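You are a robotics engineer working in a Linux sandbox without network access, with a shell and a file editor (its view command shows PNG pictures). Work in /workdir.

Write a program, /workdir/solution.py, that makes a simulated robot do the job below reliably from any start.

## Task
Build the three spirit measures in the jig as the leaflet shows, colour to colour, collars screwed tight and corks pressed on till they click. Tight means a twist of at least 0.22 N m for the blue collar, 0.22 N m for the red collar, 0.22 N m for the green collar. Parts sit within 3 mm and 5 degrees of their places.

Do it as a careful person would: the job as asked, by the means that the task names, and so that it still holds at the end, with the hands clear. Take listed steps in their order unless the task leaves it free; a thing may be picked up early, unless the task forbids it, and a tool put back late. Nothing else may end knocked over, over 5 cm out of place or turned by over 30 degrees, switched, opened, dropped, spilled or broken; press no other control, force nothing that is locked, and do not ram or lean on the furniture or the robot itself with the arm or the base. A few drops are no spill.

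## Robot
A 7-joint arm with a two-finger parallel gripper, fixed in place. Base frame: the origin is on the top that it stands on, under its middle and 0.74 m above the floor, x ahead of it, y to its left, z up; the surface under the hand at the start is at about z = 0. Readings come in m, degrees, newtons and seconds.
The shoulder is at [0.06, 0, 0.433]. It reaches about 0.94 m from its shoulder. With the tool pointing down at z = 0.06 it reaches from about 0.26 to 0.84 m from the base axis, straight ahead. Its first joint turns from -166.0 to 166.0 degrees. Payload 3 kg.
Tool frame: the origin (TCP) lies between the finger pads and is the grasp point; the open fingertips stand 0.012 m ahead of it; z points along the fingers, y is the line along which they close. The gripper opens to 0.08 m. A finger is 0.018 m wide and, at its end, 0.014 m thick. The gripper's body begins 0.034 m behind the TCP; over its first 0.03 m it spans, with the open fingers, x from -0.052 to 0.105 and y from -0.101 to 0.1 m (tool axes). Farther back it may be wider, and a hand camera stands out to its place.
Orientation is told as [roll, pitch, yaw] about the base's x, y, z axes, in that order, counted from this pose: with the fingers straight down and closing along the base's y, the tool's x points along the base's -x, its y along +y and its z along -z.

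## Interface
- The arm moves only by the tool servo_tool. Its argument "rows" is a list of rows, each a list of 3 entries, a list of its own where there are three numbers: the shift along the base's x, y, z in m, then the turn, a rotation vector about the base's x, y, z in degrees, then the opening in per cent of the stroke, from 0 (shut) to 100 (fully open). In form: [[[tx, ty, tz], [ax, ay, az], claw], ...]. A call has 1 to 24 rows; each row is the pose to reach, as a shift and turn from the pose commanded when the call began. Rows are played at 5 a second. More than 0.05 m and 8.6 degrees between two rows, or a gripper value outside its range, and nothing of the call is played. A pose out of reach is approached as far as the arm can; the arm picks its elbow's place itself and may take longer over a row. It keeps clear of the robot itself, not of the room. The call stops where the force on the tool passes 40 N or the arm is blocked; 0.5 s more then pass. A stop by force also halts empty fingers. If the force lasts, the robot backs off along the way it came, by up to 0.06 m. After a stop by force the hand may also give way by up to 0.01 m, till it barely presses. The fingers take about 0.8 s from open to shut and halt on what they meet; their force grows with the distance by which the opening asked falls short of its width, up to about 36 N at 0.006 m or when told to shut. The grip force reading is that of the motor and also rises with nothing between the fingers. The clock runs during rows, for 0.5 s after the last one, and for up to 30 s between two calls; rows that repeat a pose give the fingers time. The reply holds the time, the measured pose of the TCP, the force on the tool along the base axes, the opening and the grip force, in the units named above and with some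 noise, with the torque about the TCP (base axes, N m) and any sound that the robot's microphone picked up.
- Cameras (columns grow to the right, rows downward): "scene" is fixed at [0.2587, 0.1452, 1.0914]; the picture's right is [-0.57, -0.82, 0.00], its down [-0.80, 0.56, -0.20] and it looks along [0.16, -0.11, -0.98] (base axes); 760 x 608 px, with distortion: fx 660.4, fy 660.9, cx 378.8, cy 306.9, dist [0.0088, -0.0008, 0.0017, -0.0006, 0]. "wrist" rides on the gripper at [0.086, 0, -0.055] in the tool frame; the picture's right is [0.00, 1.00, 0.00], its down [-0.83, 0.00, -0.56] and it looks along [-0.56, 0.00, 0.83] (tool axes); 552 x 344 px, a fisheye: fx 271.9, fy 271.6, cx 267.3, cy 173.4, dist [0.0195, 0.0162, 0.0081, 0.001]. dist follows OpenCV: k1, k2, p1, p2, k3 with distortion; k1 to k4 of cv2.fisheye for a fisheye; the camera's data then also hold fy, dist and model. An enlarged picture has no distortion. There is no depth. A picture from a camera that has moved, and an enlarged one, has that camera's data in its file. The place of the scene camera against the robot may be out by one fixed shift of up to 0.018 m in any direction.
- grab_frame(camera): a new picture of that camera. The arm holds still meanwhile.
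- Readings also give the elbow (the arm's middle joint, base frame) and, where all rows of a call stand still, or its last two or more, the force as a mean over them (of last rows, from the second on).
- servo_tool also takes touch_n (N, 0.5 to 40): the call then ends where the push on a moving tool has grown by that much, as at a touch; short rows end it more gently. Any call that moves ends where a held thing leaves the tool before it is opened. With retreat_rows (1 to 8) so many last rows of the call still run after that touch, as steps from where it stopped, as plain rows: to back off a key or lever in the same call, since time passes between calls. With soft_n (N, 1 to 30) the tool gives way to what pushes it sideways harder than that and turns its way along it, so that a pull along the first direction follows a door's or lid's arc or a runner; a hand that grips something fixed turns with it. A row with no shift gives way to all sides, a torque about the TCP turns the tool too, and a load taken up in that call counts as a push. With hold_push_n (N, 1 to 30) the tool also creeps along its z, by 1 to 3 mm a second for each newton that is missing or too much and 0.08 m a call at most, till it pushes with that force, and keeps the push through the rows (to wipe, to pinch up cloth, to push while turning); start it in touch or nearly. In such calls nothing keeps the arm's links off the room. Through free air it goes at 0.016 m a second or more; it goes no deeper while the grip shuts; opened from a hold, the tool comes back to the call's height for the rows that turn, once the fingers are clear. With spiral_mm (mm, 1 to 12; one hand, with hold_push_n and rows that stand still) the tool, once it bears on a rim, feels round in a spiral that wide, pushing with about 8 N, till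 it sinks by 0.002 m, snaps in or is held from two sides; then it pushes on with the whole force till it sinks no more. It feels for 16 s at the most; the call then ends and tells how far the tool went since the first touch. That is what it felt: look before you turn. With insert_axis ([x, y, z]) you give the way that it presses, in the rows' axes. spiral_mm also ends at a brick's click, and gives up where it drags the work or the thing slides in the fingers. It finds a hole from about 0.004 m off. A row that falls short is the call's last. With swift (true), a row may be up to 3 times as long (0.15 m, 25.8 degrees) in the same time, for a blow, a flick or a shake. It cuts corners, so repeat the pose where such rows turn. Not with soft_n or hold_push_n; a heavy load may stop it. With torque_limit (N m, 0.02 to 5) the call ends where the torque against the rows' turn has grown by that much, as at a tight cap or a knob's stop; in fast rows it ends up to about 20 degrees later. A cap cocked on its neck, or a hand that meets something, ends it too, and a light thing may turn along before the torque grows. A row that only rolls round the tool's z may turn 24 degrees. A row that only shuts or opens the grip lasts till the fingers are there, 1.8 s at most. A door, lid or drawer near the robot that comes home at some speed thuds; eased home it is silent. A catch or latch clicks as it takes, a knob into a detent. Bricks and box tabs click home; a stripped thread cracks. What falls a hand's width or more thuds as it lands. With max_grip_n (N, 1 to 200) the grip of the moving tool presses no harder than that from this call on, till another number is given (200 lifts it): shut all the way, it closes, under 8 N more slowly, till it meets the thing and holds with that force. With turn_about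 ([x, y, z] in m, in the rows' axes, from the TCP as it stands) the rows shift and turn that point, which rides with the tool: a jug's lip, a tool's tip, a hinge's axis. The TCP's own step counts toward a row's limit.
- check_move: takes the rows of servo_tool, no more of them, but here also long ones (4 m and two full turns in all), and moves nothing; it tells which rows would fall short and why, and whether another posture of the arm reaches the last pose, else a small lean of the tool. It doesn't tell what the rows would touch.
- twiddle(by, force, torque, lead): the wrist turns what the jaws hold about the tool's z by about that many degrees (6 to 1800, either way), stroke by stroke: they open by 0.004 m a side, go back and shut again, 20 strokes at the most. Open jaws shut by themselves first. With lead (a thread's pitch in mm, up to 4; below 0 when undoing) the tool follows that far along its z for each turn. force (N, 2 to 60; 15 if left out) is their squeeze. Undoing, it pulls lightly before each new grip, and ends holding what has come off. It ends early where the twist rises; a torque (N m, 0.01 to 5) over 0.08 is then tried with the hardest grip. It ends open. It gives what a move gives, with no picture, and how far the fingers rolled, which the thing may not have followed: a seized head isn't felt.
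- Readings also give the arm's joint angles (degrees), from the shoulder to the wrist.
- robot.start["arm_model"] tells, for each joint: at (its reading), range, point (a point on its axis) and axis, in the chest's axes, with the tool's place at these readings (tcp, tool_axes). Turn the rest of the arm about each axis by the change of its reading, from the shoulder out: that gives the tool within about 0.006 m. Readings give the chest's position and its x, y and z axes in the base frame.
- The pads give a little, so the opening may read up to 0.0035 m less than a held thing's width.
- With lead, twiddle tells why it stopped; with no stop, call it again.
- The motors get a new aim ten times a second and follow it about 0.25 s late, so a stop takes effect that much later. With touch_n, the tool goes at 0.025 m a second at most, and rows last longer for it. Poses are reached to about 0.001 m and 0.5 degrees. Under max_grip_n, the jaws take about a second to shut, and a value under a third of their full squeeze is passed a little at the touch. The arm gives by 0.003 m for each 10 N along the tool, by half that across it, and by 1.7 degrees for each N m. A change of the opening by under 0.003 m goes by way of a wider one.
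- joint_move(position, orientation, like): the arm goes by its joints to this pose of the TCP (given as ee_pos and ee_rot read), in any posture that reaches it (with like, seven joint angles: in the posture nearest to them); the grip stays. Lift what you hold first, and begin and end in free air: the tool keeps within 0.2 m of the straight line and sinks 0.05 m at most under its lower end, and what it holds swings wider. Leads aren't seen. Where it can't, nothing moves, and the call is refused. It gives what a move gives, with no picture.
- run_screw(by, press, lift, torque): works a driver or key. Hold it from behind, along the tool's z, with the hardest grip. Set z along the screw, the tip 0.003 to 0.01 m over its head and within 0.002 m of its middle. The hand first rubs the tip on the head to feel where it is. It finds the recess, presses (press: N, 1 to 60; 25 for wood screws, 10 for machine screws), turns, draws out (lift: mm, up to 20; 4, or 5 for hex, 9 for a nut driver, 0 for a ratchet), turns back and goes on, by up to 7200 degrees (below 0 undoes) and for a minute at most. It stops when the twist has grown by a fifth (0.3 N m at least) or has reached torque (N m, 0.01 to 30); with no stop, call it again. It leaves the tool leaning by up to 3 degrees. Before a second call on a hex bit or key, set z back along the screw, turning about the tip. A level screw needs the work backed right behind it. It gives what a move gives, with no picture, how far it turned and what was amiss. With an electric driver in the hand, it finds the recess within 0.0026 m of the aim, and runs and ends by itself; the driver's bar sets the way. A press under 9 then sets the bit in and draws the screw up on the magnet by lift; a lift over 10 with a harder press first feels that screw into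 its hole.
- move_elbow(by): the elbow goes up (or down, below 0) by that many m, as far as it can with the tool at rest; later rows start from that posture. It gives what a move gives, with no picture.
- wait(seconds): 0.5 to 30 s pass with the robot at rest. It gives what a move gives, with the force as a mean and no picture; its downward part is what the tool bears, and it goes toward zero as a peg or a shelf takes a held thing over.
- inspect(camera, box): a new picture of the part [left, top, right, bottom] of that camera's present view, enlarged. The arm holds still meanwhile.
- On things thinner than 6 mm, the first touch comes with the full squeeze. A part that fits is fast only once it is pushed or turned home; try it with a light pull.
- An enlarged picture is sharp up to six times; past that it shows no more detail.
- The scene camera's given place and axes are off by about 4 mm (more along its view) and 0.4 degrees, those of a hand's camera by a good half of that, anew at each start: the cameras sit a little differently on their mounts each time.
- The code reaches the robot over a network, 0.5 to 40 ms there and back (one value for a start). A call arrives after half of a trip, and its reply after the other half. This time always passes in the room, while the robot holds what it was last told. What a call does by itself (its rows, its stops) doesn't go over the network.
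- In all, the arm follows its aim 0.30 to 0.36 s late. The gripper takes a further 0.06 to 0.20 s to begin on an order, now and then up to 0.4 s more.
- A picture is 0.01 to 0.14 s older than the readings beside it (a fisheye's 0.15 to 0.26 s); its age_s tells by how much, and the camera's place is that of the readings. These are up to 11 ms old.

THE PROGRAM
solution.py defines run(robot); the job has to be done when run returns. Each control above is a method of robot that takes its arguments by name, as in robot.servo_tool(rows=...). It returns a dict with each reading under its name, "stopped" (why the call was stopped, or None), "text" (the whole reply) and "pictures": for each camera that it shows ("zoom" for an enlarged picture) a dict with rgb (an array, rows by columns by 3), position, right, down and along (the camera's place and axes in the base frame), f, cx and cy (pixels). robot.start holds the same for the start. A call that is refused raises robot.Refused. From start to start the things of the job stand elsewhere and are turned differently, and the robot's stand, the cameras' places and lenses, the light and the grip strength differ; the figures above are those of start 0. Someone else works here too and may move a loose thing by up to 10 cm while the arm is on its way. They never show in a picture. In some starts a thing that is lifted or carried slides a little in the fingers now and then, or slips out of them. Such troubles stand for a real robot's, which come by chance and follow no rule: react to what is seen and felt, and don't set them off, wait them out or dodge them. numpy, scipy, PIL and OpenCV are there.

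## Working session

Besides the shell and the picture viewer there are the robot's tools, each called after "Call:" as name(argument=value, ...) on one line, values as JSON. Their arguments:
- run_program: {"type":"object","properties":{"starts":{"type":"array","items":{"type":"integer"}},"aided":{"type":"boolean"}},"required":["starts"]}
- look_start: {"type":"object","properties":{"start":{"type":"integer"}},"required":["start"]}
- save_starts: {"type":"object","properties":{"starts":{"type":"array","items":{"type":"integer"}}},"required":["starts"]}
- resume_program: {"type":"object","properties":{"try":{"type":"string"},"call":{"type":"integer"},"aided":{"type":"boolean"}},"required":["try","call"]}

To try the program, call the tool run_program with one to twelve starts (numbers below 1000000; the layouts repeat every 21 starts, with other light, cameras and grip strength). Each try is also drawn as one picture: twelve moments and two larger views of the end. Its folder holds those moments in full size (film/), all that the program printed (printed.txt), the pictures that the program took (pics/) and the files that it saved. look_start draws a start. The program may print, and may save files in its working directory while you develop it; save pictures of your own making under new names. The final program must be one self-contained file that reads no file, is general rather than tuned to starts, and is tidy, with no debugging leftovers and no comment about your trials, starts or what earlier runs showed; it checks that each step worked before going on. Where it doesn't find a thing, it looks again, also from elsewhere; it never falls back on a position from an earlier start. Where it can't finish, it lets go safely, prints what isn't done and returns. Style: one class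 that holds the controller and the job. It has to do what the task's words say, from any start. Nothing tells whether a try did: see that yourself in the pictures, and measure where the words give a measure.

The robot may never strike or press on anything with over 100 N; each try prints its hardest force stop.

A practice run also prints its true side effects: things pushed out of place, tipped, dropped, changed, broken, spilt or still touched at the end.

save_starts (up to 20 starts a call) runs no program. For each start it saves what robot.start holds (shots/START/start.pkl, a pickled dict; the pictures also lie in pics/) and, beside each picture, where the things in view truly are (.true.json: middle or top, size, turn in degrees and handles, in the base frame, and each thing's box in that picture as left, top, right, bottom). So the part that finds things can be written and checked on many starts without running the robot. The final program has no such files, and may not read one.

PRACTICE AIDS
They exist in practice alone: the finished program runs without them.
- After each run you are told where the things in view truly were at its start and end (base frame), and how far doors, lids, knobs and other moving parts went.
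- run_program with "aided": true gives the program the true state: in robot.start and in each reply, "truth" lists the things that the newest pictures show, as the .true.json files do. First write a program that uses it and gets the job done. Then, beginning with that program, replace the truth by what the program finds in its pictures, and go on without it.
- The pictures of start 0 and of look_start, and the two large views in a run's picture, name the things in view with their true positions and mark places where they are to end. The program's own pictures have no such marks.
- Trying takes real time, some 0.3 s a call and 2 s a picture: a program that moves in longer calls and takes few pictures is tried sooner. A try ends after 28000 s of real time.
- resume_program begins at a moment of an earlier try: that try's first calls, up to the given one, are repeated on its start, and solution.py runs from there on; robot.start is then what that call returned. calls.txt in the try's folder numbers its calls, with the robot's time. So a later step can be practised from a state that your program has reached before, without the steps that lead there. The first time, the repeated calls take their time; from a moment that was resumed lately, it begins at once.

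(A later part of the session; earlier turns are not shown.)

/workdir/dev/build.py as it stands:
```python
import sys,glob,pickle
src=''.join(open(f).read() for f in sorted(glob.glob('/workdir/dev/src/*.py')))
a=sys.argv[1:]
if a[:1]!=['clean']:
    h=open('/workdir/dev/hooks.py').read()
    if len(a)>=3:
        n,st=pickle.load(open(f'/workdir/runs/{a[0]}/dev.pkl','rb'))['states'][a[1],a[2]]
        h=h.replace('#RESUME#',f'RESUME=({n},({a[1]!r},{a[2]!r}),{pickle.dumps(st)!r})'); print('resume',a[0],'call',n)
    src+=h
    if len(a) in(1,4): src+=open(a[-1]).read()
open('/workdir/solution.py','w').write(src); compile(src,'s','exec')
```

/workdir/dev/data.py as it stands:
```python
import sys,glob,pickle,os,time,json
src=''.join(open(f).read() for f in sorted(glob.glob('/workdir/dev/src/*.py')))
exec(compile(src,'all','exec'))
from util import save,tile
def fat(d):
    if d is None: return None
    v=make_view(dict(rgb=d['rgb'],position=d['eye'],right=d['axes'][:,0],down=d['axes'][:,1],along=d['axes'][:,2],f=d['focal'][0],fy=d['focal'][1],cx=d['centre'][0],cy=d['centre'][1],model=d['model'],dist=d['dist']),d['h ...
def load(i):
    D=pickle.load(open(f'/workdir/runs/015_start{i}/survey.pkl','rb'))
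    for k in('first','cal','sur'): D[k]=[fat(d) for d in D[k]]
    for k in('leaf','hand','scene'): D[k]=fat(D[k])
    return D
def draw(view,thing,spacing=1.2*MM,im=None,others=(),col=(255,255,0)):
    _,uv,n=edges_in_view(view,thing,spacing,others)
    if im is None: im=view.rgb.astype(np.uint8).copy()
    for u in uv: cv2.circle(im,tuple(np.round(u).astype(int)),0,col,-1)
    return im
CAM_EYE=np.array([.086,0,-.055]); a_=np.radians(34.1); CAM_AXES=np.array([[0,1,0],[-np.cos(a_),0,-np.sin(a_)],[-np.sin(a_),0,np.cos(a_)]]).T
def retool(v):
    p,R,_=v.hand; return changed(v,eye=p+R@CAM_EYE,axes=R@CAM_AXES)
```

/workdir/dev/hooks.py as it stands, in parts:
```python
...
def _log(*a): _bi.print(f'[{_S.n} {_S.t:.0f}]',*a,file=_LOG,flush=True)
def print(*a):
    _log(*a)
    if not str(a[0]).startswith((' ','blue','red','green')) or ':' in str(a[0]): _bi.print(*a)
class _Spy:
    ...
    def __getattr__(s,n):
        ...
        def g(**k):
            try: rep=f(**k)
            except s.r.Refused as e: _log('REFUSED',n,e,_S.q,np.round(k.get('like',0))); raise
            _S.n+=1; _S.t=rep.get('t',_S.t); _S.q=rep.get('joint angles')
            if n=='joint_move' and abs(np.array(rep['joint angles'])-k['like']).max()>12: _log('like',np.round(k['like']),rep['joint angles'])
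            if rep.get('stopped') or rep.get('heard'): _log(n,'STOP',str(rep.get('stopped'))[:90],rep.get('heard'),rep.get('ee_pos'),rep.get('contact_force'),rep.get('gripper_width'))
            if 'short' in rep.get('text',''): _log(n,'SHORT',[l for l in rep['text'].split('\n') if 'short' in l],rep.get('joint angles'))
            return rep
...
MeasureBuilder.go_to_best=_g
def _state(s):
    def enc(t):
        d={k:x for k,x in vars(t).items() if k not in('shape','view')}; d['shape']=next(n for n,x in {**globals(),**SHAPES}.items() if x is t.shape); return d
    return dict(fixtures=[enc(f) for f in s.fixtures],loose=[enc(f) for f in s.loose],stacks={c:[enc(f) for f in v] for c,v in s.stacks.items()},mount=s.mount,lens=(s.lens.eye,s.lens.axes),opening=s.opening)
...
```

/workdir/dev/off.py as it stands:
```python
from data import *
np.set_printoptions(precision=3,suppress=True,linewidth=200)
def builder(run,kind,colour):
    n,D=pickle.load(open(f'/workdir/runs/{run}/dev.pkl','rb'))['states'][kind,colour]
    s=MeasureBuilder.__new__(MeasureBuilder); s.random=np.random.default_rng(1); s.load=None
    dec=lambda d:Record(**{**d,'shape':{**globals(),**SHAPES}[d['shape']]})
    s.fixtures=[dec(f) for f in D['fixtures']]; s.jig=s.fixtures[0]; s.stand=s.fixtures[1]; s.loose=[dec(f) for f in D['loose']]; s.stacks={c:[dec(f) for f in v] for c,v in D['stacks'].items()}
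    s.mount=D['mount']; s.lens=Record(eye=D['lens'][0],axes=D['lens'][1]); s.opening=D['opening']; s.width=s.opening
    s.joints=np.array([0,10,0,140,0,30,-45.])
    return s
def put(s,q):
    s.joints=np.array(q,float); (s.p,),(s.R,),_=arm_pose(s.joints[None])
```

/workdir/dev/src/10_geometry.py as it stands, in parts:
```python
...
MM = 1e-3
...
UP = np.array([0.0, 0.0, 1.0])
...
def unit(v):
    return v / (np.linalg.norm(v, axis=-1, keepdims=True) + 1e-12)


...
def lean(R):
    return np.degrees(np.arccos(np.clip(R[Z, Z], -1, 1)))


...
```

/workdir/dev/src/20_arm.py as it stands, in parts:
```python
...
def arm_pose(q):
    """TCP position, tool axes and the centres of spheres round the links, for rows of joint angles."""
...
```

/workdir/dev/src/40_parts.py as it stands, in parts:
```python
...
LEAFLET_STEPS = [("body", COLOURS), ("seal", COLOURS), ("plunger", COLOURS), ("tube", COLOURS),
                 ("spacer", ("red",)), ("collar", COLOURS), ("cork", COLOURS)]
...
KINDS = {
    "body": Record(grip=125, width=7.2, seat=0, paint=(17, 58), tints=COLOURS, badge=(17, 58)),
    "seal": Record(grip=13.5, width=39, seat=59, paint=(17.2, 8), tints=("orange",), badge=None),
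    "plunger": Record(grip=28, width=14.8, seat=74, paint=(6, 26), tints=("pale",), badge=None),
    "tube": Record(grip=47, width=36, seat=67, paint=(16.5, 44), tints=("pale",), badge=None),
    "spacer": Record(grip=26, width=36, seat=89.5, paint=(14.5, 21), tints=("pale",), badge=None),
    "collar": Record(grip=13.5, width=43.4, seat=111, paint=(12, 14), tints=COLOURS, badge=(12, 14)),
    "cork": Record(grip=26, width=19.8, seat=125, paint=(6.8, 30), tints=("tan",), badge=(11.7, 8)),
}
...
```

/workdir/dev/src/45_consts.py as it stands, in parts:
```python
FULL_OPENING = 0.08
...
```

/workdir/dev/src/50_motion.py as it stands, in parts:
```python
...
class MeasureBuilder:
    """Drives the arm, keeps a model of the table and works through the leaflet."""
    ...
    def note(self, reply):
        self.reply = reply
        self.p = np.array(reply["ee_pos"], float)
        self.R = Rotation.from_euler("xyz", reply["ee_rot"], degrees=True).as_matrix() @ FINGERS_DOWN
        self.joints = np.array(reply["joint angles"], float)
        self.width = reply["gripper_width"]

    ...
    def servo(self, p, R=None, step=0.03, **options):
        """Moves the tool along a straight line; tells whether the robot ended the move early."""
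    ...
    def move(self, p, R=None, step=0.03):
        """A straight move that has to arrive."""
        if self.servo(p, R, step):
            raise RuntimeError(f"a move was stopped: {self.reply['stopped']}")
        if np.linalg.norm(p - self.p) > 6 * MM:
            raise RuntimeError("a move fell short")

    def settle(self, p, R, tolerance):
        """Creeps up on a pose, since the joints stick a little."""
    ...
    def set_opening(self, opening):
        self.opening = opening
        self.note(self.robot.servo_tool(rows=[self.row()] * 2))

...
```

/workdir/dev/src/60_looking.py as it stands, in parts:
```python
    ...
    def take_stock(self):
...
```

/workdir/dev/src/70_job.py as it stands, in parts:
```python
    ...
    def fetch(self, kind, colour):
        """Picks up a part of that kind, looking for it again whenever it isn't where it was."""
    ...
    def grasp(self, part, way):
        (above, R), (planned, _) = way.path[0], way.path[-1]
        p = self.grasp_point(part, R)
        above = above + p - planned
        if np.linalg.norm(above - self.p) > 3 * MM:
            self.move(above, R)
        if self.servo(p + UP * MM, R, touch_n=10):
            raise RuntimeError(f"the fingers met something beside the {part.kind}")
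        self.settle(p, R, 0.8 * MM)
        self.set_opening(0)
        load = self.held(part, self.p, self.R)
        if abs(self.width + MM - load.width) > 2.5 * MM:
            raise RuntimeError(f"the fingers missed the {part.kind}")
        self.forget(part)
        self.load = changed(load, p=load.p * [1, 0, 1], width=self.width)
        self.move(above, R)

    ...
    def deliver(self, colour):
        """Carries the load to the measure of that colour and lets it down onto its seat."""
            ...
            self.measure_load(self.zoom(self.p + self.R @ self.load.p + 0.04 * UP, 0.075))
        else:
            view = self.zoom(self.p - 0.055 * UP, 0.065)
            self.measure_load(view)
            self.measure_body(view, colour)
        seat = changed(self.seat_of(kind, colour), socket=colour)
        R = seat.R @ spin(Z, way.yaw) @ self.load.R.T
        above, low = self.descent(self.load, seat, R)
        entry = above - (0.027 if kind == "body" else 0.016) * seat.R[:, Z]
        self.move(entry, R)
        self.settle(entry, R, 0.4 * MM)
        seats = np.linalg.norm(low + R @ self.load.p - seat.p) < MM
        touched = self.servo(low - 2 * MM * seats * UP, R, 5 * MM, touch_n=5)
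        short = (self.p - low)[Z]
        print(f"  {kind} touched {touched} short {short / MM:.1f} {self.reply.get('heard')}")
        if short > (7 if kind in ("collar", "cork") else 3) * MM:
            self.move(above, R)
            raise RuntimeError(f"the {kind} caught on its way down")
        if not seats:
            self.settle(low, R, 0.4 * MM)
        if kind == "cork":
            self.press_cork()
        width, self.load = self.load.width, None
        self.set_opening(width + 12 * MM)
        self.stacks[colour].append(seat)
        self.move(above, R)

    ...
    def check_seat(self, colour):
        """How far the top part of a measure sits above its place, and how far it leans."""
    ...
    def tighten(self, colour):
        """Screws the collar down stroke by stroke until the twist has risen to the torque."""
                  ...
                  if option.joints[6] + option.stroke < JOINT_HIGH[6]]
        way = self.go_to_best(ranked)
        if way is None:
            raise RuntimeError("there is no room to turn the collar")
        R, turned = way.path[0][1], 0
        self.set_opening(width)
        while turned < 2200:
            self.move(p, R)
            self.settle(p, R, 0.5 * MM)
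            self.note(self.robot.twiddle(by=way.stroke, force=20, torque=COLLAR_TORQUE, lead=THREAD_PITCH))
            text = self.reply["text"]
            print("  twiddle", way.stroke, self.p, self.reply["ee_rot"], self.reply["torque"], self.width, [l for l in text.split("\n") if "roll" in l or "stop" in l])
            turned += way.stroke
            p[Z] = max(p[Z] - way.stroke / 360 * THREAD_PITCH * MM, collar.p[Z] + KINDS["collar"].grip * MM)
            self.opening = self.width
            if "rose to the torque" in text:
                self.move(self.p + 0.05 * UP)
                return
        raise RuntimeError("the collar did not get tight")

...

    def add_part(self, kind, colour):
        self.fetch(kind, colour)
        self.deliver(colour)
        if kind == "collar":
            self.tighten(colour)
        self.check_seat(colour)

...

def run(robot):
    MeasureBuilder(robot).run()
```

```bash
cd /workdir/dev && python - <<'E'
f='src/70_job.py'; s=open(f).read()
a=s.index('        entry = above -'); b=s.index('        seats = np.linalg')
s=s[:a]+'''        entry = seat.p + KINDS[kind].entry * MM * seat.R[:, Z] - R @ self.load.p
        entry = max(entry, low, key=lambda p: p[Z])
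        self.move(entry, R)
        self.settle(entry, R, 0.5 * MM)
'''+s[b:]
s=s.replace('''        touched = self.servo(low - 2 * MM * seats * UP, R, 5 * MM, touch_n=5)
''','''        touched = entry is not low and self.servo(low - 2 * MM * seats * UP, R, 5 * MM, touch_n=5)
''')
s=s.replace('''        if not seats:
            self.settle(low, R, 0.4 * MM)
''','')
a=s.index('    def add_part('); b=s.index('def run(robot)')
s=s[:a]+'''    def back_off(self):
        if self.load is None:
            self.set_opening(min(self.width + 0.01, FULL_OPENING))
        self.servo(self.p + 0.06 * UP)

    def add_part(self, kind, colour):
        for _ in range(3):
            try:
                if self.load is None:
                    self.fetch(kind, colour)
                self.deliver(colour)
                if kind == "collar":
                    self.tighten(colour)
                self.check_seat(colour)
                return True
            except RuntimeError as setback:
                print(f"{colour} {kind}: {setback}")
                self.back_off()
        return False

    def run(self):
        self.take_stock()
        for kind, colours in LEAFLET_STEPS:
            for colour in colours:
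                if not self.add_part(kind, colour):
                    return
        self.move(self.p + 0.05 * UP)


'''+s[b:]
s=s.replace('''            print("  twiddle", way.stroke, self.p, self.reply["ee_rot"], self.reply["torque"], self.width, [l for l in text.split("\\n") if "roll" in l or "stop" in l])\n''','')
s=s.replace("            self.settle(p, R, 0.5 * MM)\n            self.note(self.robot.twiddle","            self.settle(p, R, 0.8 * MM)\n            self.note(self.robot.twiddle")
open(f,'w').write(s)
f='src/40_parts.py'; s=open(f).read()
s=s.replace('seat=0,','seat=0, entry=18,').replace('seat=59,','seat=59, entry=19,').replace('seat=74,','seat=74, entry=94,').replace('seat=67,','seat=67, entry=11,').replace('seat=89.5,','seat=89.5, entry=10,').replace('seat=111,','seat=111, entry=42,').replace('seat=125,','seat=125, entry=28,')
open(f,'w').write(s)
f='src/70_job.py'; s=open(f).read()
s=s.replace('''        entry = seat.p + KINDS[kind].entry * MM * seat.R[:, Z] - R @ self.load.p
        entry = max(entry, low, key=lambda p: p[Z])
''','''        if KINDS[kind].entry is None:
            entry = above - 0.016 * seat.R[:, Z]
        else:
            entry = max(seat.p + KINDS[kind].entry * MM * seat.R[:, Z] - R @ self.load.p, low, key=lambda p: p[Z])
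''')
open(f,'w').write(s)
f='src/40_parts.py'; s=open(f).read()
s=s.replace('entry=94','entry=None').replace('entry=42','entry=None').replace('entry=28','entry=None')
open(f,'w').write(s)
f='hooks.py'; s=open(f).read()
s=s.replace("def _state(s):","""_bo=MeasureBuilder.back_off
def _b(s):
    for cam in('scene','wrist'): cv2.imwrite(f'setback{_S.n}_{cam}.jpg',s.robot.grab_frame(camera=cam)['pictures'][cam]['rgb'][:,:,::-1])
    _log('    at',np.round(s.p,3),s.width); _bo(s)
MeasureBuilder.back_off=_b
def _state(s):""")
s=s.replace("str(rep.get('stopped'))[:90]","str(rep.get('stopped')).replace('the force on the tool changed by as much as was asked','touch')[:70].split(';')[0]")
open(f,'w').write(s)
E
python build.py
```

```text
(no output)
```

Call:
run_program(starts=[1,2,3,4,5,6,7,8,9])

```text
start 1: the program ran to its end; ended at 271 s after 151 calls; force stops 0; side effects: ms body rum is still touched; picture: runs/020_start1/film.png
truly, at the start (base frame, m): blue valve body middle [0.413, 0.428, 0.075], turned 48.0 degrees; seal ring middle [0.549, 0.557, 0.004], turned -37.0 degrees; plunger middle [0.259, 0.783, 0.013], turned 26.0 degrees; sight tube middle [0.244, 0.02, 0.022], turned 85.0 degrees; red valve body middle [0.349, 0.794, 0.082], turned -1.0 degrees; seal ring middle [0.152, 0.652, 0.004], turned -92.0 degrees; plunger middle [0.071, 0.73, 0.013], turned -37.0 degrees; sight tube middle [0.463, 0.268, 0.022], turned 154.0 degrees; spacer ring middle [0.385, 0.335, 0.011], turned -31.0 degrees; green valve body middle [0.259, 0.479, 0.075], turned 79.0 degrees; seal ring middle [0.447, 0.551, 0.004], turned -46.0 degrees; plunger middle [0.264, 0.567, 0.013], turned 165.0 degrees; sight tube middle [0.539, 0.0, 0.022],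 turned -165.0 degrees; blue collar middle [0.259, -0.073, 0.007], turned 136.0 degrees; blue cork middle [0.366, -0.044, 0.015], turned 40.0 degrees; red collar middle [0.35, -0.152, 0.007], turned 149.0 degrees
truly, at the end (base frame, m): blue valve body middle [0.266, 0.395, 0.083], turned 89.0 degrees; seal ring middle [0.549, 0.557, 0.004], turned -37.0 degrees; plunger middle [0.259, 0.783, 0.013], turned 26.0 degrees; sight tube middle [0.244, 0.02, 0.022], turned 85.0 degrees; red valve body middle [0.265, 0.3, 0.09], turned 90.0 degrees; seal ring middle [0.152, 0.652, 0.004], turned -92.0 degrees; plunger middle [0.071, 0.73, 0.013], turned -37.0 degrees; sight tube middle [0.463, 0.268, 0.022], turned 154.0 degrees; spacer ring middle [0.385, 0.335, 0.011], turned -31.0 degrees; green valve body middle [0.45, 0.218, 0.284], turned 110.0 degrees; seal ring middle [0.447, 0.551, 0.004], turned -46.0 degrees; plunger middle [0.264, 0.567, 0.013], turned 165.0 degrees; sight tube middle [0.539, 0.0, 0.022], turned -165.0 degrees; blue collar middle [0.259, -0.073, 0.007], turned 136.0 degrees; blue cork middle [0.366, -0.044, 0.015], turned 40.0 degrees; red collar middle [0.35, -0.152, 0.007], turned 149.0 degrees
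green body: the body can't be put in place as it is held
green body: the body can't be put in place as it is held
green body: the body can't be put in place as it is held
real 493 s cpu 108

start 2: the program ran to its end; ended at 597 s after 336 calls; force stops 0; side effects: ms glass whisky is still touched; picture: runs/020_start2/film.png
truly, at the start (base frame, m): blue valve body middle [0.556, 0.557, 0.075], turned -84.0 degrees; seal ring middle [0.404, 0.255, 0.004], turned -97.0 degrees; plunger middle [0.334, 0.408, 0.013], turned 42.0 degrees; sight tube middle [0.47, 0.304, 0.022], turned 156.0 degrees; red valve body middle [0.378, 0.667, 0.082], turned 180.0 degrees; seal ring middle [0.578, 0.645, 0.004], turned -175.0 degrees; plunger middle [0.224, 0.621, 0.013], turned 135.0 degrees; sight tube middle [0.33, -0.228, 0.022], turned 24.0 degrees; spacer ring middle [0.338, 0.332, 0.011], turned -71.0 degrees; green valve body middle [0.39, 0.564, 0.075], turned -50.0 degrees; seal ring middle [0.394, 0.48, 0.004], turned 19.0 degrees; plunger middle [0.155, 0.658, 0.013], turned -11.0 degrees; sight tube middle [0.47, 0.11, 0.022], turned -19.0 degrees; blue collar middle [0.299, -0.045, 0.007], turned 139.0 degrees; blue cork middle [0.29, 0.114, 0.015], turned 108.0 degrees; red collar middle [0.436, 0.021, 0.007], turned 71.0 degrees
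truly, at the end (base frame, m): blue valve body middle [0.265, 0.395, 0.083], turned -90.0 degrees; seal ring middle [0.265, 0.395, 0.071], turned -113.0 degrees; plunger middle [0.266, 0.394, 0.095], turned 62.0 degrees; sight tube middle [0.265, 0.395, 0.097], turned -154.0 degrees; red valve body middle [0.266, 0.3, 0.09], turned 91.0 degrees; seal ring middle [0.264, 0.205, 0.071], turned -55.0 degrees; plunger middle [0.266, 0.301, 0.095], turned 111.0 degrees; sight tube middle [0.405, 0.304, 0.558], turned -87.0 degrees; spacer ring middle [0.338, 0.332, 0.011], turned -71.0 degrees; green valve body middle [0.265, 0.205, 0.083], turned 90.0 degrees; seal ring middle [0.265, 0.3, 0.071], turned 21.0 degrees; plunger middle [0.265, 0.204, 0.095], turned 48.0 degrees; sight tube middle [0.266, 0.3, 0.097], turned 51.0 degrees; blue collar middle [0.299, -0.045, 0.007], turned 139.0 degrees; blue cork middle [0.29, 0.114, 0.015], turned 108.0 degrees; red collar middle [0.436, 0.021, 0.007], turned 71.0 degrees
green tube: the tube can't be put in place as it is held
green tube: the tube can't be put in place as it is held
green tube: the tube can't be put in place as it is held
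real 817 s cpu 179

start 3: the program ran to its end; ended at 260 s after 137 calls; force stops 0; side effects: ms body rum is still touched; picture: runs/020_start3/film.png
truly, at the start (base frame, m): blue valve body middle [0.607, -0.042, 0.075], turned 97.0 degrees; seal ring middle [0.31, 0.121, 0.004], turned -86.0 degrees; plunger middle [0.509, -0.095, 0.013], turned -41.0 degrees; sight tube middle [0.19, -0.378, 0.022], turned -95.0 degrees; red valve body middle [0.853, 0.075, 0.082], turned 168.0 degrees; seal ring middle [0.629, 0.198, 0.004], turned -88.0 degrees; plunger middle [0.536, 0.048, 0.013], turned 5.0 degrees; sight tube middle [0.214, -0.225, 0.022], turned -6.0 degrees; spacer ring middle [0.311, -0.23, 0.011], turned 21.0 degrees; green valve body middle [0.703, 0.065, 0.075], turned 48.0 degrees; seal ring middle [0.373, 0.254, 0.004], turned -155.0 degrees; plunger middle [0.487, 0.293, 0.013], turned -142.0 degrees; sight tube middle [0.394, -0.173, 0.022], turned -41.0 degrees; blue collar middle [0.43, -0.117, 0.007], turned -62.0 degrees; blue cork middle [0.396, -0.266, 0.015], turned 177.0 degrees; red collar middle [0.278, -0.145, 0.007], turned -1.0 degrees
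truly, at the end (base frame, m): blue valve body middle [0.467, 0.092, 0.083], turned 45.0 degrees; plunger middle [0.509, -0.095, 0.013], turned -41.0 degrees; sight tube middle [0.19, -0.378, 0.022], turned -95.0 degrees; red valve body middle [0.399, 0.025, 0.09], turned 45.0 degrees; seal ring middle [0.629, 0.198, 0.004], turned -88.0 degrees; plunger middle [0.536, 0.048, 0.013], turned 5.0 degrees; sight tube middle [0.214, -0.225, 0.022], turned -6.0 degrees; spacer ring middle [0.311, -0.23, 0.011], turned 21.0 degrees; green valve body middle [0.553, -0.171, 0.341], turned 71.0 degrees; plunger middle [0.487, 0.293, 0.013], turned -142.0 degrees; sight tube middle [0.394, -0.173, 0.022], turned -41.0 degrees; blue collar middle [0.43, -0.117, 0.007], turned -62.0 degrees; blue cork middle [0.396, -0.266, 0.015], turned 177.0 degrees; red collar middle [0.278, -0.145, 0.007], turned -1.0 degrees; red cork middle [0.254, -0.293, 0.015], turned -99.0 degrees; green collar middle [0.15, -0.265, 0.007], turned 57.0 degrees
green body: the body can't be put in place as it is held
green body: the body can't be put in place as it is held
green body: the body can't be put in place as it is held
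real 519 s cpu 116

start 4: the program ran to its end; ended at 561 s after 334 calls; force stops 0; side effects: ms plunger rum is still touched; picture: runs/020_start4/film.png
truly, at the start (base frame, m): blue valve body middle [0.008, 0.419, 0.075], turned -177.0 degrees; seal ring middle [0.074, 0.298, 0.004], turned 101.0 degrees; plunger middle [0.375, 0.155, 0.013], turned 180.0 degrees; sight tube middle [0.485, 0.16, 0.022], turned -57.0 degrees; red valve body middle [0.16, 0.601, 0.082], turned 55.0 degrees; plunger middle [0.135, 0.435, 0.013], turned -4.0 degrees; sight tube middle [0.402, 0.247, 0.022], turned 109.0 degrees; spacer ring middle [0.251, -0.042, 0.011], turned 67.0 degrees; green valve body middle [-0.143, 0.304, 0.075], turned 39.0 degrees; seal ring middle [0.308, 0.312, 0.004], turned -150.0 degrees; plunger middle [-0.001, 0.522, 0.013], turned 129.0 degrees; sight tube middle [0.559, 0.004, 0.022], turned -127.0 degrees; blue collar middle [0.336, -0.104, 0.007], turned 42.0 degrees; blue cork middle [0.642, 0.072, 0.015], turned 68.0 degrees; red collar middle [0.597, -0.064, 0.007], turned 112.0 degrees; red cork middle [0.687, 0.008, 0.015], turned 53.0 degrees
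truly, at the end (base frame, m): blue valve body middle [0.191, 0.184, 0.083], turned 135.0 degrees; seal ring middle [0.258, 0.117, 0.071], turned -8.0 degrees; plunger middle [0.191, 0.184, 0.095], turned 135.0 degrees; sight tube middle [0.485, 0.16, 0.022], turned -57.0 degrees; red valve body middle [0.258, 0.117, 0.09], turned -46.0 degrees; seal ring middle [0.325, 0.051, 0.071], turned 73.0 degrees; plunger middle [0.258, 0.117, 0.095], turned -18.0 degrees; sight tube middle [0.402, 0.247, 0.022], turned 109.0 degrees; spacer ring middle [0.251, -0.042, 0.011], turned 67.0 degrees; green valve body middle [0.325, 0.05, 0.083], turned -45.0 degrees; seal ring middle [0.191, 0.183, 0.076], turned 17.0 degrees; plunger middle [0.388, 0.291, 0.301], turned 162.0 degrees; sight tube middle [0.559, 0.004, 0.022], turned -127.0 degrees; blue collar middle [0.336, -0.104, 0.007], turned 42.0 degrees; blue cork middle [0.642, 0.072, 0.015], turned 68.0 degrees; red collar middle [0.597, -0.064, 0.007], turned 112.0 degrees
blue body: the body can't be put in place as it is held
red body: the body can't be put in place as it is held
green plunger: the plunger can't be put in place as it is held
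green plunger: the plunger can't be put in place as it is held
green plunger: the plunger can't be put in place as it is held
real 790 s cpu 178

start 5: the program ran to its end; ended at 210 s after 113 calls; force stops 0; side effects: ms body whisky is still touched; picture: runs/020_start5/film.png
truly, at the start (base frame, m): blue valve body middle [0.572, 0.043, 0.075], turned 139.0 degrees; seal ring middle [0.596, -0.069, 0.004], turned -111.0 degrees; plunger middle [0.508, 0.174, 0.013], turned -64.0 degrees; sight tube middle [0.08, -0.41, 0.022], turned 12.0 degrees; red valve body middle [0.781, 0.02, 0.082], turned -130.0 degrees; seal ring middle [0.686, 0.247, 0.004], turned 131.0 degrees; plunger middle [0.459, -0.053, 0.013], turned -54.0 degrees; sight tube middle [0.185, -0.204, 0.022], turned 63.0 degrees; spacer ring middle [0.413, -0.117, 0.011], turned -98.0 degrees; green valve body middle [0.637, 0.152, 0.075], turned -101.0 degrees; seal ring middle [0.643, 0.308, 0.004], turned -40.0 degrees; plunger middle [0.566, 0.199, 0.013], turned -167.0 degrees; sight tube middle [0.276, -0.311, 0.022], turned 173.0 degrees; blue collar middle [0.129, -0.266, 0.007], turned 9.0 degrees; blue cork middle [0.417, -0.206, 0.015], turned 52.0 degrees; red collar middle [0.264, 0.104, 0.007], turned 34.0 degrees
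truly, at the end (base frame, m): blue valve body middle [0.431, 0.057, 0.083], turned -136.0 degrees; plunger middle [0.508, 0.174, 0.013], turned -64.0 degrees; red valve body middle [0.699, 0.068, 0.548], turned -64.0 degrees; seal ring middle [0.686, 0.247, 0.004], turned 131.0 degrees; green valve body middle [0.637, 0.152, 0.075], turned -101.0 degrees; seal ring middle [0.643, 0.308, 0.004], turned -40.0 degrees; plunger middle [0.566, 0.199, 0.013], turned -167.0 degrees; sight tube middle [0.276, -0.311, 0.022], turned 173.0 degrees; blue cork middle [0.417, -0.206, 0.015], turned 52.0 degrees; red collar middle [0.264, 0.104, 0.007], turned 34.0 degrees; red cork middle [0.348, -0.337, 0.015], turned -4.0 degrees; green collar middle [0.186, -0.021, 0.007], turned 126.0 degrees; green cork middle [0.508, -0.15, 0.015], turned 175.0 degrees
red body: the body can't be put in place as it is held
red body: the body can't be put in place as it is held
red body: the body can't be put in place as it is held
real 411 s cpu 93

start 6: the program ran to its end; ended at 516 s after 296 calls; force stops 0; side effects: ms seal rum is still touched; picture: runs/020_start6/film.png
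truly, at the start (base frame, m): blue valve body middle [0.269, 0.575, 0.075], turned -33.0 degrees; seal ring middle [0.407, 0.166, 0.004], turned 135.0 degrees; plunger middle [0.499, 0.598, 0.013], turned -117.0 degrees; sight tube middle [0.465, -0.119, 0.022], turned -24.0 degrees; red valve body middle [0.448, 0.474, 0.082], turned 66.0 degrees; seal ring middle [0.079, 0.425, 0.004], turned 164.0 degrees; plunger middle [0.151, 0.255, 0.013], turned -25.0 degrees; sight tube middle [0.319, -0.004, 0.022], turned -89.0 degrees; spacer ring middle [0.386, 0.061, 0.011], turned -51.0 degrees; green valve body middle [0.049, 0.334, 0.075], turned -111.0 degrees; seal ring middle [0.314, 0.408, 0.004], turned 18.0 degrees; plunger middle [0.204, 0.459, 0.013], turned 174.0 degrees; sight tube middle [0.344, -0.08, 0.022], turned -25.0 degrees; blue collar middle [0.242, -0.043, 0.007], turned -63.0 degrees; blue cork middle [0.373, 0.282, 0.015], turned -167.0 degrees; red collar middle [0.32, -0.184, 0.007], turned 175.0 degrees
truly, at the end (base frame, m): blue valve body middle [0.265, 0.295, 0.083], turned -90.0 degrees; seal ring middle [0.266, 0.293, 0.079], turned 112.0 degrees; plunger middle [0.499, 0.598, 0.013], turned -117.0 degrees; sight tube middle [0.465, -0.119, 0.022], turned -24.0 degrees; red valve body middle [0.264, 0.2, 0.09], turned -91.0 degrees; seal ring middle [0.263, 0.2, 0.079], turned 114.0 degrees; plunger middle [0.151, 0.255, 0.013], turned -25.0 degrees; sight tube middle [0.319, -0.004, 0.022], turned -89.0 degrees; spacer ring middle [0.386, 0.061, 0.011], turned -51.0 degrees; green valve body middle [0.266, 0.105, 0.083], turned -91.0 degrees; seal ring middle [0.517, 0.199, 0.391], turned -139.0 degrees; plunger middle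 [0.204, 0.459, 0.013], turned 174.0 degrees; sight tube middle [0.344, -0.08, 0.022], turned -25.0 degrees; blue collar middle [0.242, -0.043, 0.007], turned -63.0 degrees; blue cork middle [0.374, 0.281, 0.015], turned -167.0 degrees; red collar middle [0.32, -0.184, 0.007], turned 175.0 degrees
red body: the body can't be put in place as it is held
red body: the body can't be put in place as it is held
red seal: the seal slipped out of the fingers
green seal: the fingers met something beside the seal
green seal: the seal can't be put in place as it is held
green seal: the seal can't be put in place as it is held
real 804 s cpu 188

start 7: the program ran to its end; ended at 1565 s after 667 calls; force stops 0; side effects: ms cork whisky is still touched; picture: runs/020_start7/film.png
truly, at the start (base frame, m): blue valve body middle [0.322, 0.171, 0.075], turned -146.0 degrees; seal ring middle [0.544, 0.219, 0.004], turned 4.0 degrees; plunger middle [0.512, 0.022, 0.013], turned 93.0 degrees; sight tube middle [0.221, 0.037, 0.022], turned -167.0 degrees; red valve body middle [0.542, 0.354, 0.082], turned 165.0 degrees; seal ring middle [0.625, 0.016, 0.004], turned -50.0 degrees; plunger middle [0.634, 0.227, 0.013], turned -78.0 degrees; sight tube middle [0.233, -0.213, 0.022], turned -158.0 degrees; spacer ring middle [0.381, -0.154, 0.011], turned 105.0 degrees; green valve body middle [0.485, -0.124, 0.075], turned -172.0 degrees; seal ring middle [0.811, 0.067, 0.004], turned -109.0 degrees; plunger middle [0.778, -0.02, 0.013], turned -32.0 degrees; sight tube middle [0.338, -0.309, 0.022], turned -63.0 degrees; blue collar middle [0.134, -0.304, 0.007], turned 10.0 degrees; blue cork middle [0.268, -0.335, 0.015], turned 37.0 degrees;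 red collar middle [0.13, -0.197, 0.007], turned -125.0 degrees
truly, at the end (base frame, m): blue valve body middle [0.396, 0.021, 0.083], turned 46.0 degrees; seal ring middle [0.329, -0.045, 0.071], turned -103.0 degrees; sight tube middle [0.396, 0.022, 0.097], turned 95.0 degrees; red valve body middle [0.329, -0.046, 0.09], turned -134.0 degrees; seal ring middle [0.396, 0.021, 0.071], turned -2.0 degrees; sight tube middle [0.262, -0.112, 0.097], turned 117.0 degrees; green valve body middle [0.261, -0.113, 0.083], turned -135.0 degrees; seal ring middle [0.261, -0.113, 0.071], turned 49.0 degrees; sight tube middle [0.328, -0.045, 0.097], turned -77.0 degrees; blue collar middle [0.396, 0.021, 0.126], turned -3.0 degrees; blue cork middle [0.396, 0.021, 0.149], turned 132.0 degrees; red collar middle [0.329, -0.046, 0.141], turned 158.0 degrees; red cork middle [0.448, -0.256, 0.317], turned -29.0 degrees; green collar middle [0.261, -0.113, 0.126], turned 34.0 degrees; green cork middle [0.387, -0.239, 0.015], turned 17.0 degrees; leaflet middle [0.612, -0.262, 0.133], turned -134.0 degrees
red body: the body can't be put in place as it is held
red body: the body can't be put in place as it is held
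red seal: the seal can't be put in place as it is held
red seal: the seal can't be put in place as it is held
green tube: the tube can't be put in place as it is held
red cork: the cork can't be put in place as it is held
red cork: the cork can't be put in place as it is held
red cork: the cork can't be put in place as it is held
real 2127 s cpu 397

start 8: the program ran to its end; ended at 1356 s after 599 calls; force stops 0; side effects: none; picture: runs/020_start8/film.png
truly, at the start (base frame, m): blue valve body middle [0.227, 0.606, 0.075], turned 164.0 degrees; seal ring middle [0.349, 0.536, 0.004], turned 172.0 degrees; plunger middle [0.37, 0.417, 0.013], turned 129.0 degrees; sight tube middle [0.354, 0.222, 0.022], turned 90.0 degrees; red valve body middle [0.574, 0.598, 0.082], turned 131.0 degrees; seal ring middle [0.173, 0.741, 0.004], turned 10.0 degrees; plunger middle [0.141, 0.4, 0.013], turned -61.0 degrees; sight tube middle [0.156, 0.249, 0.022], turned -167.0 degrees; spacer ring middle [0.285, -0.189, 0.011], turned 27.0 degrees; green valve body middle [0.439, 0.78, 0.075], turned 96.0 degrees; seal ring middle [0.341, 0.614, 0.004], turned 150.0 degrees; plunger middle [0.351, 0.333, 0.013], turned 10.0 degrees; sight tube middle [0.556, 0.048, 0.022], turned -128.0 degrees; blue collar middle [0.333, 0.035, 0.007], turned 7.0 degrees; blue cork middle [0.398, 0.003, 0.015], turned -134.0 degrees; red collar middle [0.465, 0.134, 0.007], turned -14.0 degrees
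truly, at the end (base frame, m): blue valve body middle [0.265, 0.395, 0.083], turned 91.0 degrees; seal ring middle [0.265, 0.395, 0.071], turned 152.0 degrees; plunger middle [0.265, 0.205, 0.095], turned -147.0 degrees; sight tube middle [0.266, 0.3, 0.097], turned 140.0 degrees; red valve body middle [0.266, 0.3, 0.09], turned 91.0 degrees; seal ring middle [0.264, 0.205, 0.071], turned 5.0 degrees; plunger middle [0.266, 0.395, 0.095], turned -145.0 degrees; sight tube middle [0.265, 0.395, 0.097], turned -167.0 degrees; green valve body middle [0.265, 0.205, 0.083], turned -89.0 degrees; seal ring middle [0.266, 0.299, 0.071], turned 130.0 degrees; sight tube middle [0.265, 0.206, 0.097], turned 26.0 degrees; blue collar middle [0.265, 0.395, 0.126], turned -180.0 degrees; blue cork middle [0.265, 0.395, 0.149], turned -37.0 degrees; red collar middle [0.266, 0.3, 0.141], turned -39.0 degrees; red cork middle [0.266, 0.3, 0.164], turned 78.0 degrees; green collar middle [0.265, 0.205, 0.126], turned 146.0 degrees
real 1519 s cpu 232

start 9: the program ran to its end; ended at 417 s after 222 calls; force stops 0; side effects: none; picture: runs/020_start9/film.png
truly, at the start (base frame, m): blue valve body middle [0.15, 0.484, 0.075], turned -122.0 degrees; seal ring middle [0.22, 0.611, 0.004], turned 19.0 degrees; plunger middle [0.363, 0.451, 0.013], turned 65.0 degrees; sight tube middle [0.146, 0.272, 0.022], turned 84.0 degrees; red valve body middle [0.449, 0.728, 0.082], turned -6.0 degrees; seal ring middle [0.456, 0.618, 0.004], turned -84.0 degrees; plunger middle [0.279, 0.755, 0.013], turned 112.0 degrees; sight tube middle [0.463, 0.171, 0.022], turned -110.0 degrees; spacer ring middle [0.397, -0.07, 0.011], turned 84.0 degrees; green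 valve body middle [0.42, 0.53, 0.075], turned 146.0 degrees; seal ring middle [0.091, 0.6, 0.004], turned 179.0 degrees; plunger middle [0.358, 0.708, 0.013], turned -49.0 degrees; sight tube middle [0.222, 0.173, 0.022], turned -143.0 degrees; blue collar middle [0.315, 0.018, 0.007], turned -54.0 degrees; blue cork middle [0.209, 0.059, 0.015], turned 120.0 degrees; red collar middle [0.358, 0.16, 0.007], turned -173.0 degrees
truly, at the end (base frame, m): blue valve body middle [0.265, 0.495, 0.083], turned -91.0 degrees; seal ring middle [0.22, 0.611, 0.004], turned 19.0 degrees; plunger middle [0.363, 0.451, 0.013], turned 65.0 degrees; sight tube middle [0.146, 0.272, 0.022], turned 84.0 degrees; red valve body middle [0.265, 0.399, 0.09], turned -90.0 degrees; seal ring middle [0.456, 0.618, 0.004], turned -84.0 degrees; plunger middle [0.279, 0.755, 0.013], turned 112.0 degrees; green valve body middle [0.265, 0.305, 0.083], turned 90.0 degrees; seal ring middle [0.091, 0.6, 0.004], turned 179.0 degrees; plunger middle [0.358, 0.708, 0.013], turned -49.0 degrees; red collar middle [0.358, 0.16, 0.007], turned -173.0 degrees; green collar middle [0.406, 0.344, 0.007], turned -40.0 degrees
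green body: the body slipped out of the fingers
green body: no body was found
green body: no body was found
real 597 s cpu 141
```

```bash
cd /workdir; for i in 1 2 3 4 5 6 7 8 9; do echo "== $i refused $(grep -c REFUSED runs/020_start$i/log.txt) noway $(grep -c 'no way' runs/020_start$i/log.txt)"; grep -h "REFUSED" runs/020_start$i/log.txt | sed 's/REFUSED joint_move//; s/; nothing moved//' | cut -c1-170 | head -7; done
```

```text
== 1 refused 22 noway 25
[110 216]  it found no way there [50.4, 7.7, 7.2, 146.0, 58.9, 12.0, -36.9] [  32.    8.   15.  158.  119.  -14. -103.]
[112 227]  it found no way there [34.8, 9.5, 19.8, 147.3, 99.2, -2.6, -88.7] [  13.   19.   41.  146.  148.  -23. -149.]
[112 227]  it found no way there [34.8, 9.5, 19.8, 147.3, 99.2, -2.6, -88.7] [ 25.   2.  18. 150.  35.  -9. -75.]
[112 227]  it found no way there [34.8, 9.5, 19.8, 147.3, 99.2, -2.6, -88.7] [  13.   19.   41.  146.  148.  -23. -149.]
[115 247]  it found no way there [40.5, 0.6, -31.0, 153.4, -87.2, 0.4, -38.9] [  39.   12.  -59.  147. -146.  -29.  -27.]
[119 256]  it found no way there [22.1, 5.6, 18.2, 153.5, 89.8, -4.0, -134.4] [  13.   19.   41.  146.  148.  -23. -149.]
[122 258]  it found no way there [13.3, -11.1, 20.9, 164.4, 37.6, 5.6, -86.0] [  13.    4.   31.  155.   93.   -9. -118.]
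== 2 refused 32 noway 35
[110 225]  it found no way there [55.6, 14.7, -5.9, 120.4, -52.5, 17.3, -52.5] [  53.   -7.  -14.  138. -106.   -6.    7.]
[110 225]  it found no way there [55.6, 14.7, -5.9, 120.4, -52.5, 17.3, -52.5] [ 64.   1.  -7. 142. -95.  -6. -86.]
[294 576]  it found no way there [67.3, -28.5, -57.6, 167.1, -49.1, 36.2, -94.1] [ 105.  -48.  -80.  170.  -71.   51. -128.]
[294 576]  it found no way there [67.3, -28.5, -57.6, 167.1, -49.1, 36.2, -94.1] [ 104.  -45.  -78.  170.  -69.   48. -149.]
[294 576]  it found no way there [67.3, -28.5, -57.6, 167.1, -49.1, 36.2, -94.1] [ 106.  -51.  -81.  169.  -73.   54. -137.]
[294 576]  it found no way there [67.3, -28.5, -57.6, 167.1, -49.1, 36.2, -94.1] [ 104.  -45.  -79.  170.  -69.   48. -119.]
[294 576]  it found no way there [67.3, -28.5, -57.6, 167.1, -49.1, 36.2, -94.1] [ 105.  -48.  -80.  170.  -71.   51. -158.]
== 3 refused 22 noway 25
[96 201]  it found no way there [-11.8, 23.6, 16.8, 120.1, 53.5, 16.6, -47.7] [ -31.   12.   35.  135.  108.   -6. -102.]
[98 213]  it found no way there [-27.3, 18.1, 29.3, 134.9, 98.9, -0.8, -94.8] [ -44.   17.   43.  149.  147.  -22. -146.]
[100 228]  it found no way there [-41.8, -8.3, 23.1, 150.9, -29.1, 4.4, -40.1] [-51. -15.  17. 154. -93. -12. -37.]
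[102 233]  it found no way there [-29.6, -6.6, 18.7, 148.5, 35.5, 3.7, -80.4] [ -39.    5.   34.  148.   93.   -9. -114.]
[103 240]  it found no way there [-31.7, -7.8, 11.8, 154.1, -22.0, -3.5, -72.3] [-32.  -9.   3. 159. -81. -10. -63.]
[105 244]  it found no way there [-25.6, -7.0, 13.8, 150.5, 37.7, -0.8, -99.4] [ -36.    5.   30.  149.   93.  -11. -124.]
[108 246]  it found no way there [-33.4, -15.9, 18.3, 149.1, 26.6, 10.0, -89.2] [-37.   0.  29. 149.  87.  -6. -28.]
== 4 refused 51 noway 56
[62 127]  it found no way there [73.2, -6.1, -42.7, 164.6, -105.7, 3.2, -83.6] [  96.   12.  -51.  158. -148.  -17.  -89.]
[62 127]  it found no way there [73.2, -6.1, -42.7, 164.6, -105.7, 3.2, -83.6] [  83.    3.  -46.  161. -127.   -7.    4.]
[62 127]  it found no way there [73.2, -6.1, -42.7, 164.6, -105.7, 3.2, -83.6] [  96.   12.  -51.  158. -148.  -17.  -89.]
[62 127]  it found no way there [73.2, -6.1, -42.7, 164.6, -105.7, 3.2, -83.6] [  83.    3.  -46.  161. -127.   -7.    4.]
[62 127]  it found no way there [73.2, -6.1, -42.7, 164.6, -105.7, 3.2, -83.6] [  96.   12.  -51.  158. -148.  -17.  -89.]
[62 127]  it found no way there [73.2, -6.1, -42.7, 164.6, -105.7, 3.2, -83.6] [  83.    3.  -46.  161. -127.   -7.    4.]
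[62 127]  it found no way there [73.2, -6.1, -42.7, 164.6, -105.7, 3.2, -83.6] [  96.   12.  -51.  158. -148.  -17.  -89.]
== 5 refused 22 noway 25
[79 174]  it found no way there [-7.9, -1.9, 21.7, 137.8, -114.7, -0.8, 2.3] [  14.   -9.   -9.  158. -160.  -29.   -5.]
[81 181]  it found no way there [-11.8, 7.4, 16.9, 141.2, -4.6, -13.5, -35.2] [-31.  13.  39. 142.  84. -20. -84.]
[82 189]  it found no way there [-14.3, 2.1, 19.6, 140.5, -5.2, -8.1, -33.5] [-25.  10.  31. 142.  73. -17. -74.]
[82 189]  it found no way there [-14.3, 2.1, 19.6, 140.5, -5.2, -8.1, -33.5] [-26.  10.  32. 142.  72. -17. -73.]
[82 189]  it found no way there [-14.3, 2.1, 19.6, 140.5, -5.2, -8.1, -33.5] [ -0.  -6.   8. 152. -81. -16. -10.]
[82 189]  it found no way there [-14.3, 2.1, 19.6, 140.5, -5.2, -8.1, -33.5] [-26.  10.  32. 142.  72. -17. -73.]
[85 200]  it found no way there [-27.8, -5.4, 37.1, 137.1, 23.9, 1.9, -56.9] [-33.   7.  41. 140.  87. -12. -85.]
== 6 refused 38 noway 42
[84 158]  it found no way there [29.9, 22.4, 21.1, 124.4, 49.8, 15.6, -138.7] [  14.   16.   37.  135.  105.   -7. -142.]
[84 158]  it found no way there [29.9, 22.4, 21.1, 124.4, 49.8, 15.6, -138.7] [  14.   16.   37.  135.  105.   -7. -142.]
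[84 158]  it found no way there [29.9, 22.4, 21.1, 124.4, 49.8, 15.6, -138.7] [  14.   16.   37.  135.  105.   -7. -142.]
[86 195]  it found no way there [22.5, -3.0, 11.1, 133.9, -28.1, 10.9, -90.9] [  6. -11.  13. 144. -93.  -9. -60.]
[88 200]  it found no way there [22.2, -2.5, 19.2, 130.7, 39.1, 11.5, -112.6] [  13.    7.   34.  139.   95.   -7. -124.]
[91 201]  it found no way there [20.4, -7.3, 19.0, 127.3, 31.3, 19.2, -104.4] [  13.    5.   33.  137.   90.   -3. -119.]
[91 201]  it found no way there [20.4, -7.3, 19.0, 127.3, 31.3, 19.2, -104.4] [ 17.  -2.  39. 136.  75.   0. -53.]
== 7 refused 73 noway 81
[57 116]  it found no way there [-2.1, 19.3, 43.0, 141.7, 150.1, -27.0, 86.2] [ -2.  11.  24. 154.  75.  -8.  50.]
[58 120]  it found no way there [2.4, 13.6, 26.2, 150.2, 99.7, -14.6, 2.4] [  6.   8.  10. 159.  50.  -2. -83.]
[78 183]  it found no way there [1.3, 11.1, 7.9, 129.3, -56.3, 14.4, 12.1] [ -27.   -5.    9.  142. -109.   -7.   25.]
[78 183]  it found no way there [1.3, 11.1, 7.9, 129.3, -56.3, 14.4, 12.1] [  -2.  -11.   -6.  144. -108.   -7.  -63.]
[78 183]  it found no way there [1.3, 11.1, 7.9, 129.3, -56.3, 14.4, 12.1] [  -3.  -12.   -6.  144. -108.   -7.   27.]
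[81 207]  it found no way there [-0.5, 4.2, 11.6, 129.9, -41.8, 19.5, -1.6] [  -3.  -15.   -4.  144. -101.   -5.  -70.]
[81 207]  it found no way there [-0.5, 4.2, 11.6, 129.9, -41.8, 19.5, -1.6] [ -6.   5.  10. 144. -95.  -1. -69.]
== 8 refused 8 noway 8
[109 207]  it found no way there [62.6, 11.0, -9.8, 137.8, 97.8, 9.5, -53.4] [ 71. -12. -24. 168. 149.   9.  14.]
[178 323]  it found no way there [64.1, 41.8, -0.4, 105.3, -58.8, 9.1, -136.1] [  48.   24.   -3.  128. -103.   -8. -125.]
[244 440]  it found no way there [55.5, 23.5, -10.7, 134.9, -63.2, 1.2, -79.0] [  68.    9.  -30.  142. -111.  -14.  -64.]
[244 440]  it found no way there [55.5, 23.5, -10.7, 134.9, -63.2, 1.2, -79.0] [  66.    9.  -28.  142. -112.  -14.  -53.]
[244 440]  it found no way there [55.5, 23.5, -10.7, 134.9, -63.2, 1.2, -79.0] [  67.    9.  -29.  142. -112.  -14.  -93.]
[244 440]  it found no way there [55.5, 23.5, -10.7, 134.9, -63.2, 1.2, -79.0] [  67.    9.  -29.  142. -112.  -14.  -98.]
[244 440]  it found no way there [55.5, 23.5, -10.7, 134.9, -63.2, 1.2, -79.0] [  67.    9.  -29.  142. -112.  -14.  -58.]
== 9 refused 0 noway 0
```

```bash
cd /workdir/dev && cat > t3.py <<'E'
from off import *
import re
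seen=set(); n=0
for i in range(1,10):
    L=open(f'/workdir/runs/020_start{i}/log.txt').read().split('\n')
    for j,l in enumerate(L):
        if 'REFUSED' not in l: continue
        who=next(re.search(r'way (\w+)',x).group(1) for x in L[j:] if re.search(r'\s\s(no )?way ',x))
        step=[x for x in L[:j] if '=====' in x]; step=step[-1].split('=====')[1].split('call')[0] if step else ''
        m=re.findall(r'\[([^\]]*)\]',l); a=np.array(eval('['+m[1]+']')); b=np.array(m[2].split(),float)
        key=(i,m[1])
        if key in seen: continue
        seen.add(key)
        p,R,_=arm_pose(np.linspace(a,b,21)); le=[lean(-r) for r in R]
        d=unit(p[-1]-p[0]); dev=np.linalg.norm(np.cross(p-p[0],d),axis=1).max()
        n+=1
        if n%2: print(i,who,step,'z %.2f→%.2f sink %.3f dev %.3f lean %.0f→%.0f max %.0f'%(p[0,2],p[-1,2],min(p[0,2],p[-1,2])-p[:,2].min(),dev,le[0],le[-1],max(le)),a.round().astype(int)[3:],b.astype(int)[3:], l.split('joint_move')[1].split(';')[0] if 'found no way' not in l else '')
E
python t3.py
```

```text
1 deliver  green body  z 0.24→0.19 sink 0.000 dev 0.037 lean 23→13 max 23 [146  59  12 -37] [ 158  119  -14 -103] 
1 deliver  green body  z 0.25→0.23 sink 0.002 dev 0.018 lean 26→6 max 26 [153 -87   0 -39] [ 147 -146  -29  -27] 
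1 deliver  green body  z 0.28→0.23 sink 0.000 dev 0.013 lean 22→22 max 24 [164  38   6 -86] [ 155   93   -9 -118] 
2 deliver  green body  z 0.36→0.42 sink 0.000 dev 0.024 lean 37→48 max 48 [120 -52  17 -52] [ 138 -106   -6    7] 
2 deliver  green tube  z 0.32→0.22 sink 0.000 dev 0.011 lean 4→1 max 4 [165 -44  51 -96] [ 170  -71   51 -128] 
3 deliver  green body  z 0.27→0.27 sink 0.000 dev 0.019 lean 34→33 max 38 [120  54  17 -48] [ 135  108   -6 -102] 
3 deliver  green body  z 0.36→0.37 sink 0.000 dev 0.014 lean 33→40 max 41 [151 -29   4 -40] [154 -93 -12 -37] 
3 deliver  green body  z 0.37→0.31 sink 0.000 dev 0.005 lean 37→33 max 37 [154 -22  -4 -72] [159 -81 -10 -63] 
3 deliver  green body  z 0.43→0.30 sink 0.000 dev 0.015 lean 37→32 max 38 [149  27  10 -89] [149  87  -6 -28] 
3 deliver  green body  z 0.32→0.18 sink 0.000 dev 0.035 lean 35→0 max 35 [ 147   84   -1 -115] [ 149  147  -22 -146] 
4 deliver  blue body  z 0.31→0.18 sink 0.000 dev 0.018 lean 17→0 max 17 [ 141 -158  -29   57] [ 158 -149  -17   91] 
4 deliver  red body  z 0.24→0.19 sink 0.000 dev 0.030 lean 22→0 max 22 [160 -90   3 -51] [ 158 -150  -20 -107] 
4 deliver  blue plunger  z 0.23→0.21 sink 0.000 dev 0.011 lean 23→12 max 23 [ 161 -115   -3  -38] [ 165 -146  -13    4] 
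4 deliver  green plunger  z 0.21→0.20 sink 0.000 dev 0.012 lean 23→17 max 23 [ 145  -84    3 -132] [ 147 -118  -11 -160] 
4 deliver  green plunger  z 0.26→0.21 sink 0.003 dev 0.021 lean 26→0 max 26 [ 151  -95   -4 -151] [ 150 -151  -25 -128] 
5 deliver  red body  z 0.37→0.27 sink 0.000 dev 0.039 lean 45→31 max 45 [141  -5 -14 -35] [142  84 -20 -84] 
5 deliver  red body  z 0.47→0.31 sink 0.000 dev 0.023 lean 46→36 max 46 [137  24   2 -57] [140  87 -12 -85] 
6 deliver  red body  z 0.25→0.25 sink 0.000 dev 0.017 lean 31→30 max 35 [ 124   50   16 -139] [ 135  105   -7 -142] 
6 deliver  red body  z 0.47→0.30 sink 0.000 dev 0.016 lean 43→35 max 43 [ 131   39   12 -113] [ 139   95   -7 -124] 
6 deliver  red body  z 0.45→0.33 sink 0.000 dev 0.030 lean 23→40 max 41 [138  33  40 -68] [142  92   8 -12] 
6 deliver  blue seal  z 0.07→0.19 sink 0.000 dev 0.028 lean 0→26 max 26 [ 123 -144  -21  -91] [137 -83   3 -74] 
6 deliver  blue seal  z 0.23→0.23 sink 0.000 dev 0.020 lean 28→21 max 28 [ 132  -99  -14 -102] [ 149  -45    1 -143] 
6 deliver  green seal  z 0.24→0.21 sink 0.000 dev 0.007 lean 22→19 max 22 [152 -51   0   4] [155 -97 -10 -69] 
6 deliver  green seal  z 0.25→0.22 sink 0.000 dev 0.012 lean 25→22 max 25 [157 -41  -8 -35] [156 -94 -16 -90] 
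6 deliver  green seal  z 0.25→0.22 sink 0.000 dev 0.015 lean 28→23 max 28 [159 -30 -13 -59] [ 157  -90  -18 -101] 
7 deliver  blue body  z 0.19→0.20 sink 0.005 dev 0.007 lean 0→18 max 18 [142 150 -27  86] [154  75  -8  50] 
7 deliver  red body  z 0.33→0.36 sink 0.000 dev 0.028 lean 33→41 max 42 [129 -56  14  12] [ 142 -109   -7   25] 
7 deliver  red body  z 0.39→0.29 sink 0.000 dev 0.013 lean 46→22 max 46 [138 -94   4   0] [ 148 -160  -18   12] 
7 deliver  red seal  z 0.21→0.21 sink 0.000 dev 0.013 lean 21→21 max 23 [141  22  -1  32] [150  81  -8  61] 
7 deliver  red seal  z 0.25→0.23 sink 0.000 dev 0.013 lean 29→24 max 29 [150  25 -10  20] [154  84 -13  55] 
7 deliver  red seal  z 0.34→0.33 sink 0.000 dev 0.010 lean 11→30 max 30 [136 -11  34 -10] [143 -54  16 -42] 
7 deliver  green tube  z 0.21→0.24 sink 0.000 dev 0.017 lean 12→21 max 21 [165 -16   2 -53] [164 -79  -9 -79] 
7 deliver  red spacer  z 0.07→0.19 sink 0.000 dev 0.012 lean 0→14 max 14 [ 148  -78    8 -104] [ 150 -119  -11  -71] 
7 deliver  red cork  z 0.28→0.24 sink 0.000 dev 0.018 lean 21→25 max 27 [149  39  16 -84] [149  95  -5 -43] 
7 deliver  red cork  z 0.27→0.22 sink 0.004 dev 0.022 lean 29→1 max 29 [149  91  -1 -44] [150 150 -28 -11] 
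8 deliver  green seal  z 0.17→0.20 sink 0.000 dev 0.019 lean 29→27 max 31 [ 105  -59    9 -136] [ 128 -103   -8 -125] 
8 deliver  green cork  z 0.23→0.33 sink 0.000 dev 0.022 lean 26→24 max 28 [ 143 -103   -4 -151] [ 153 -160  -29 -107] 
```

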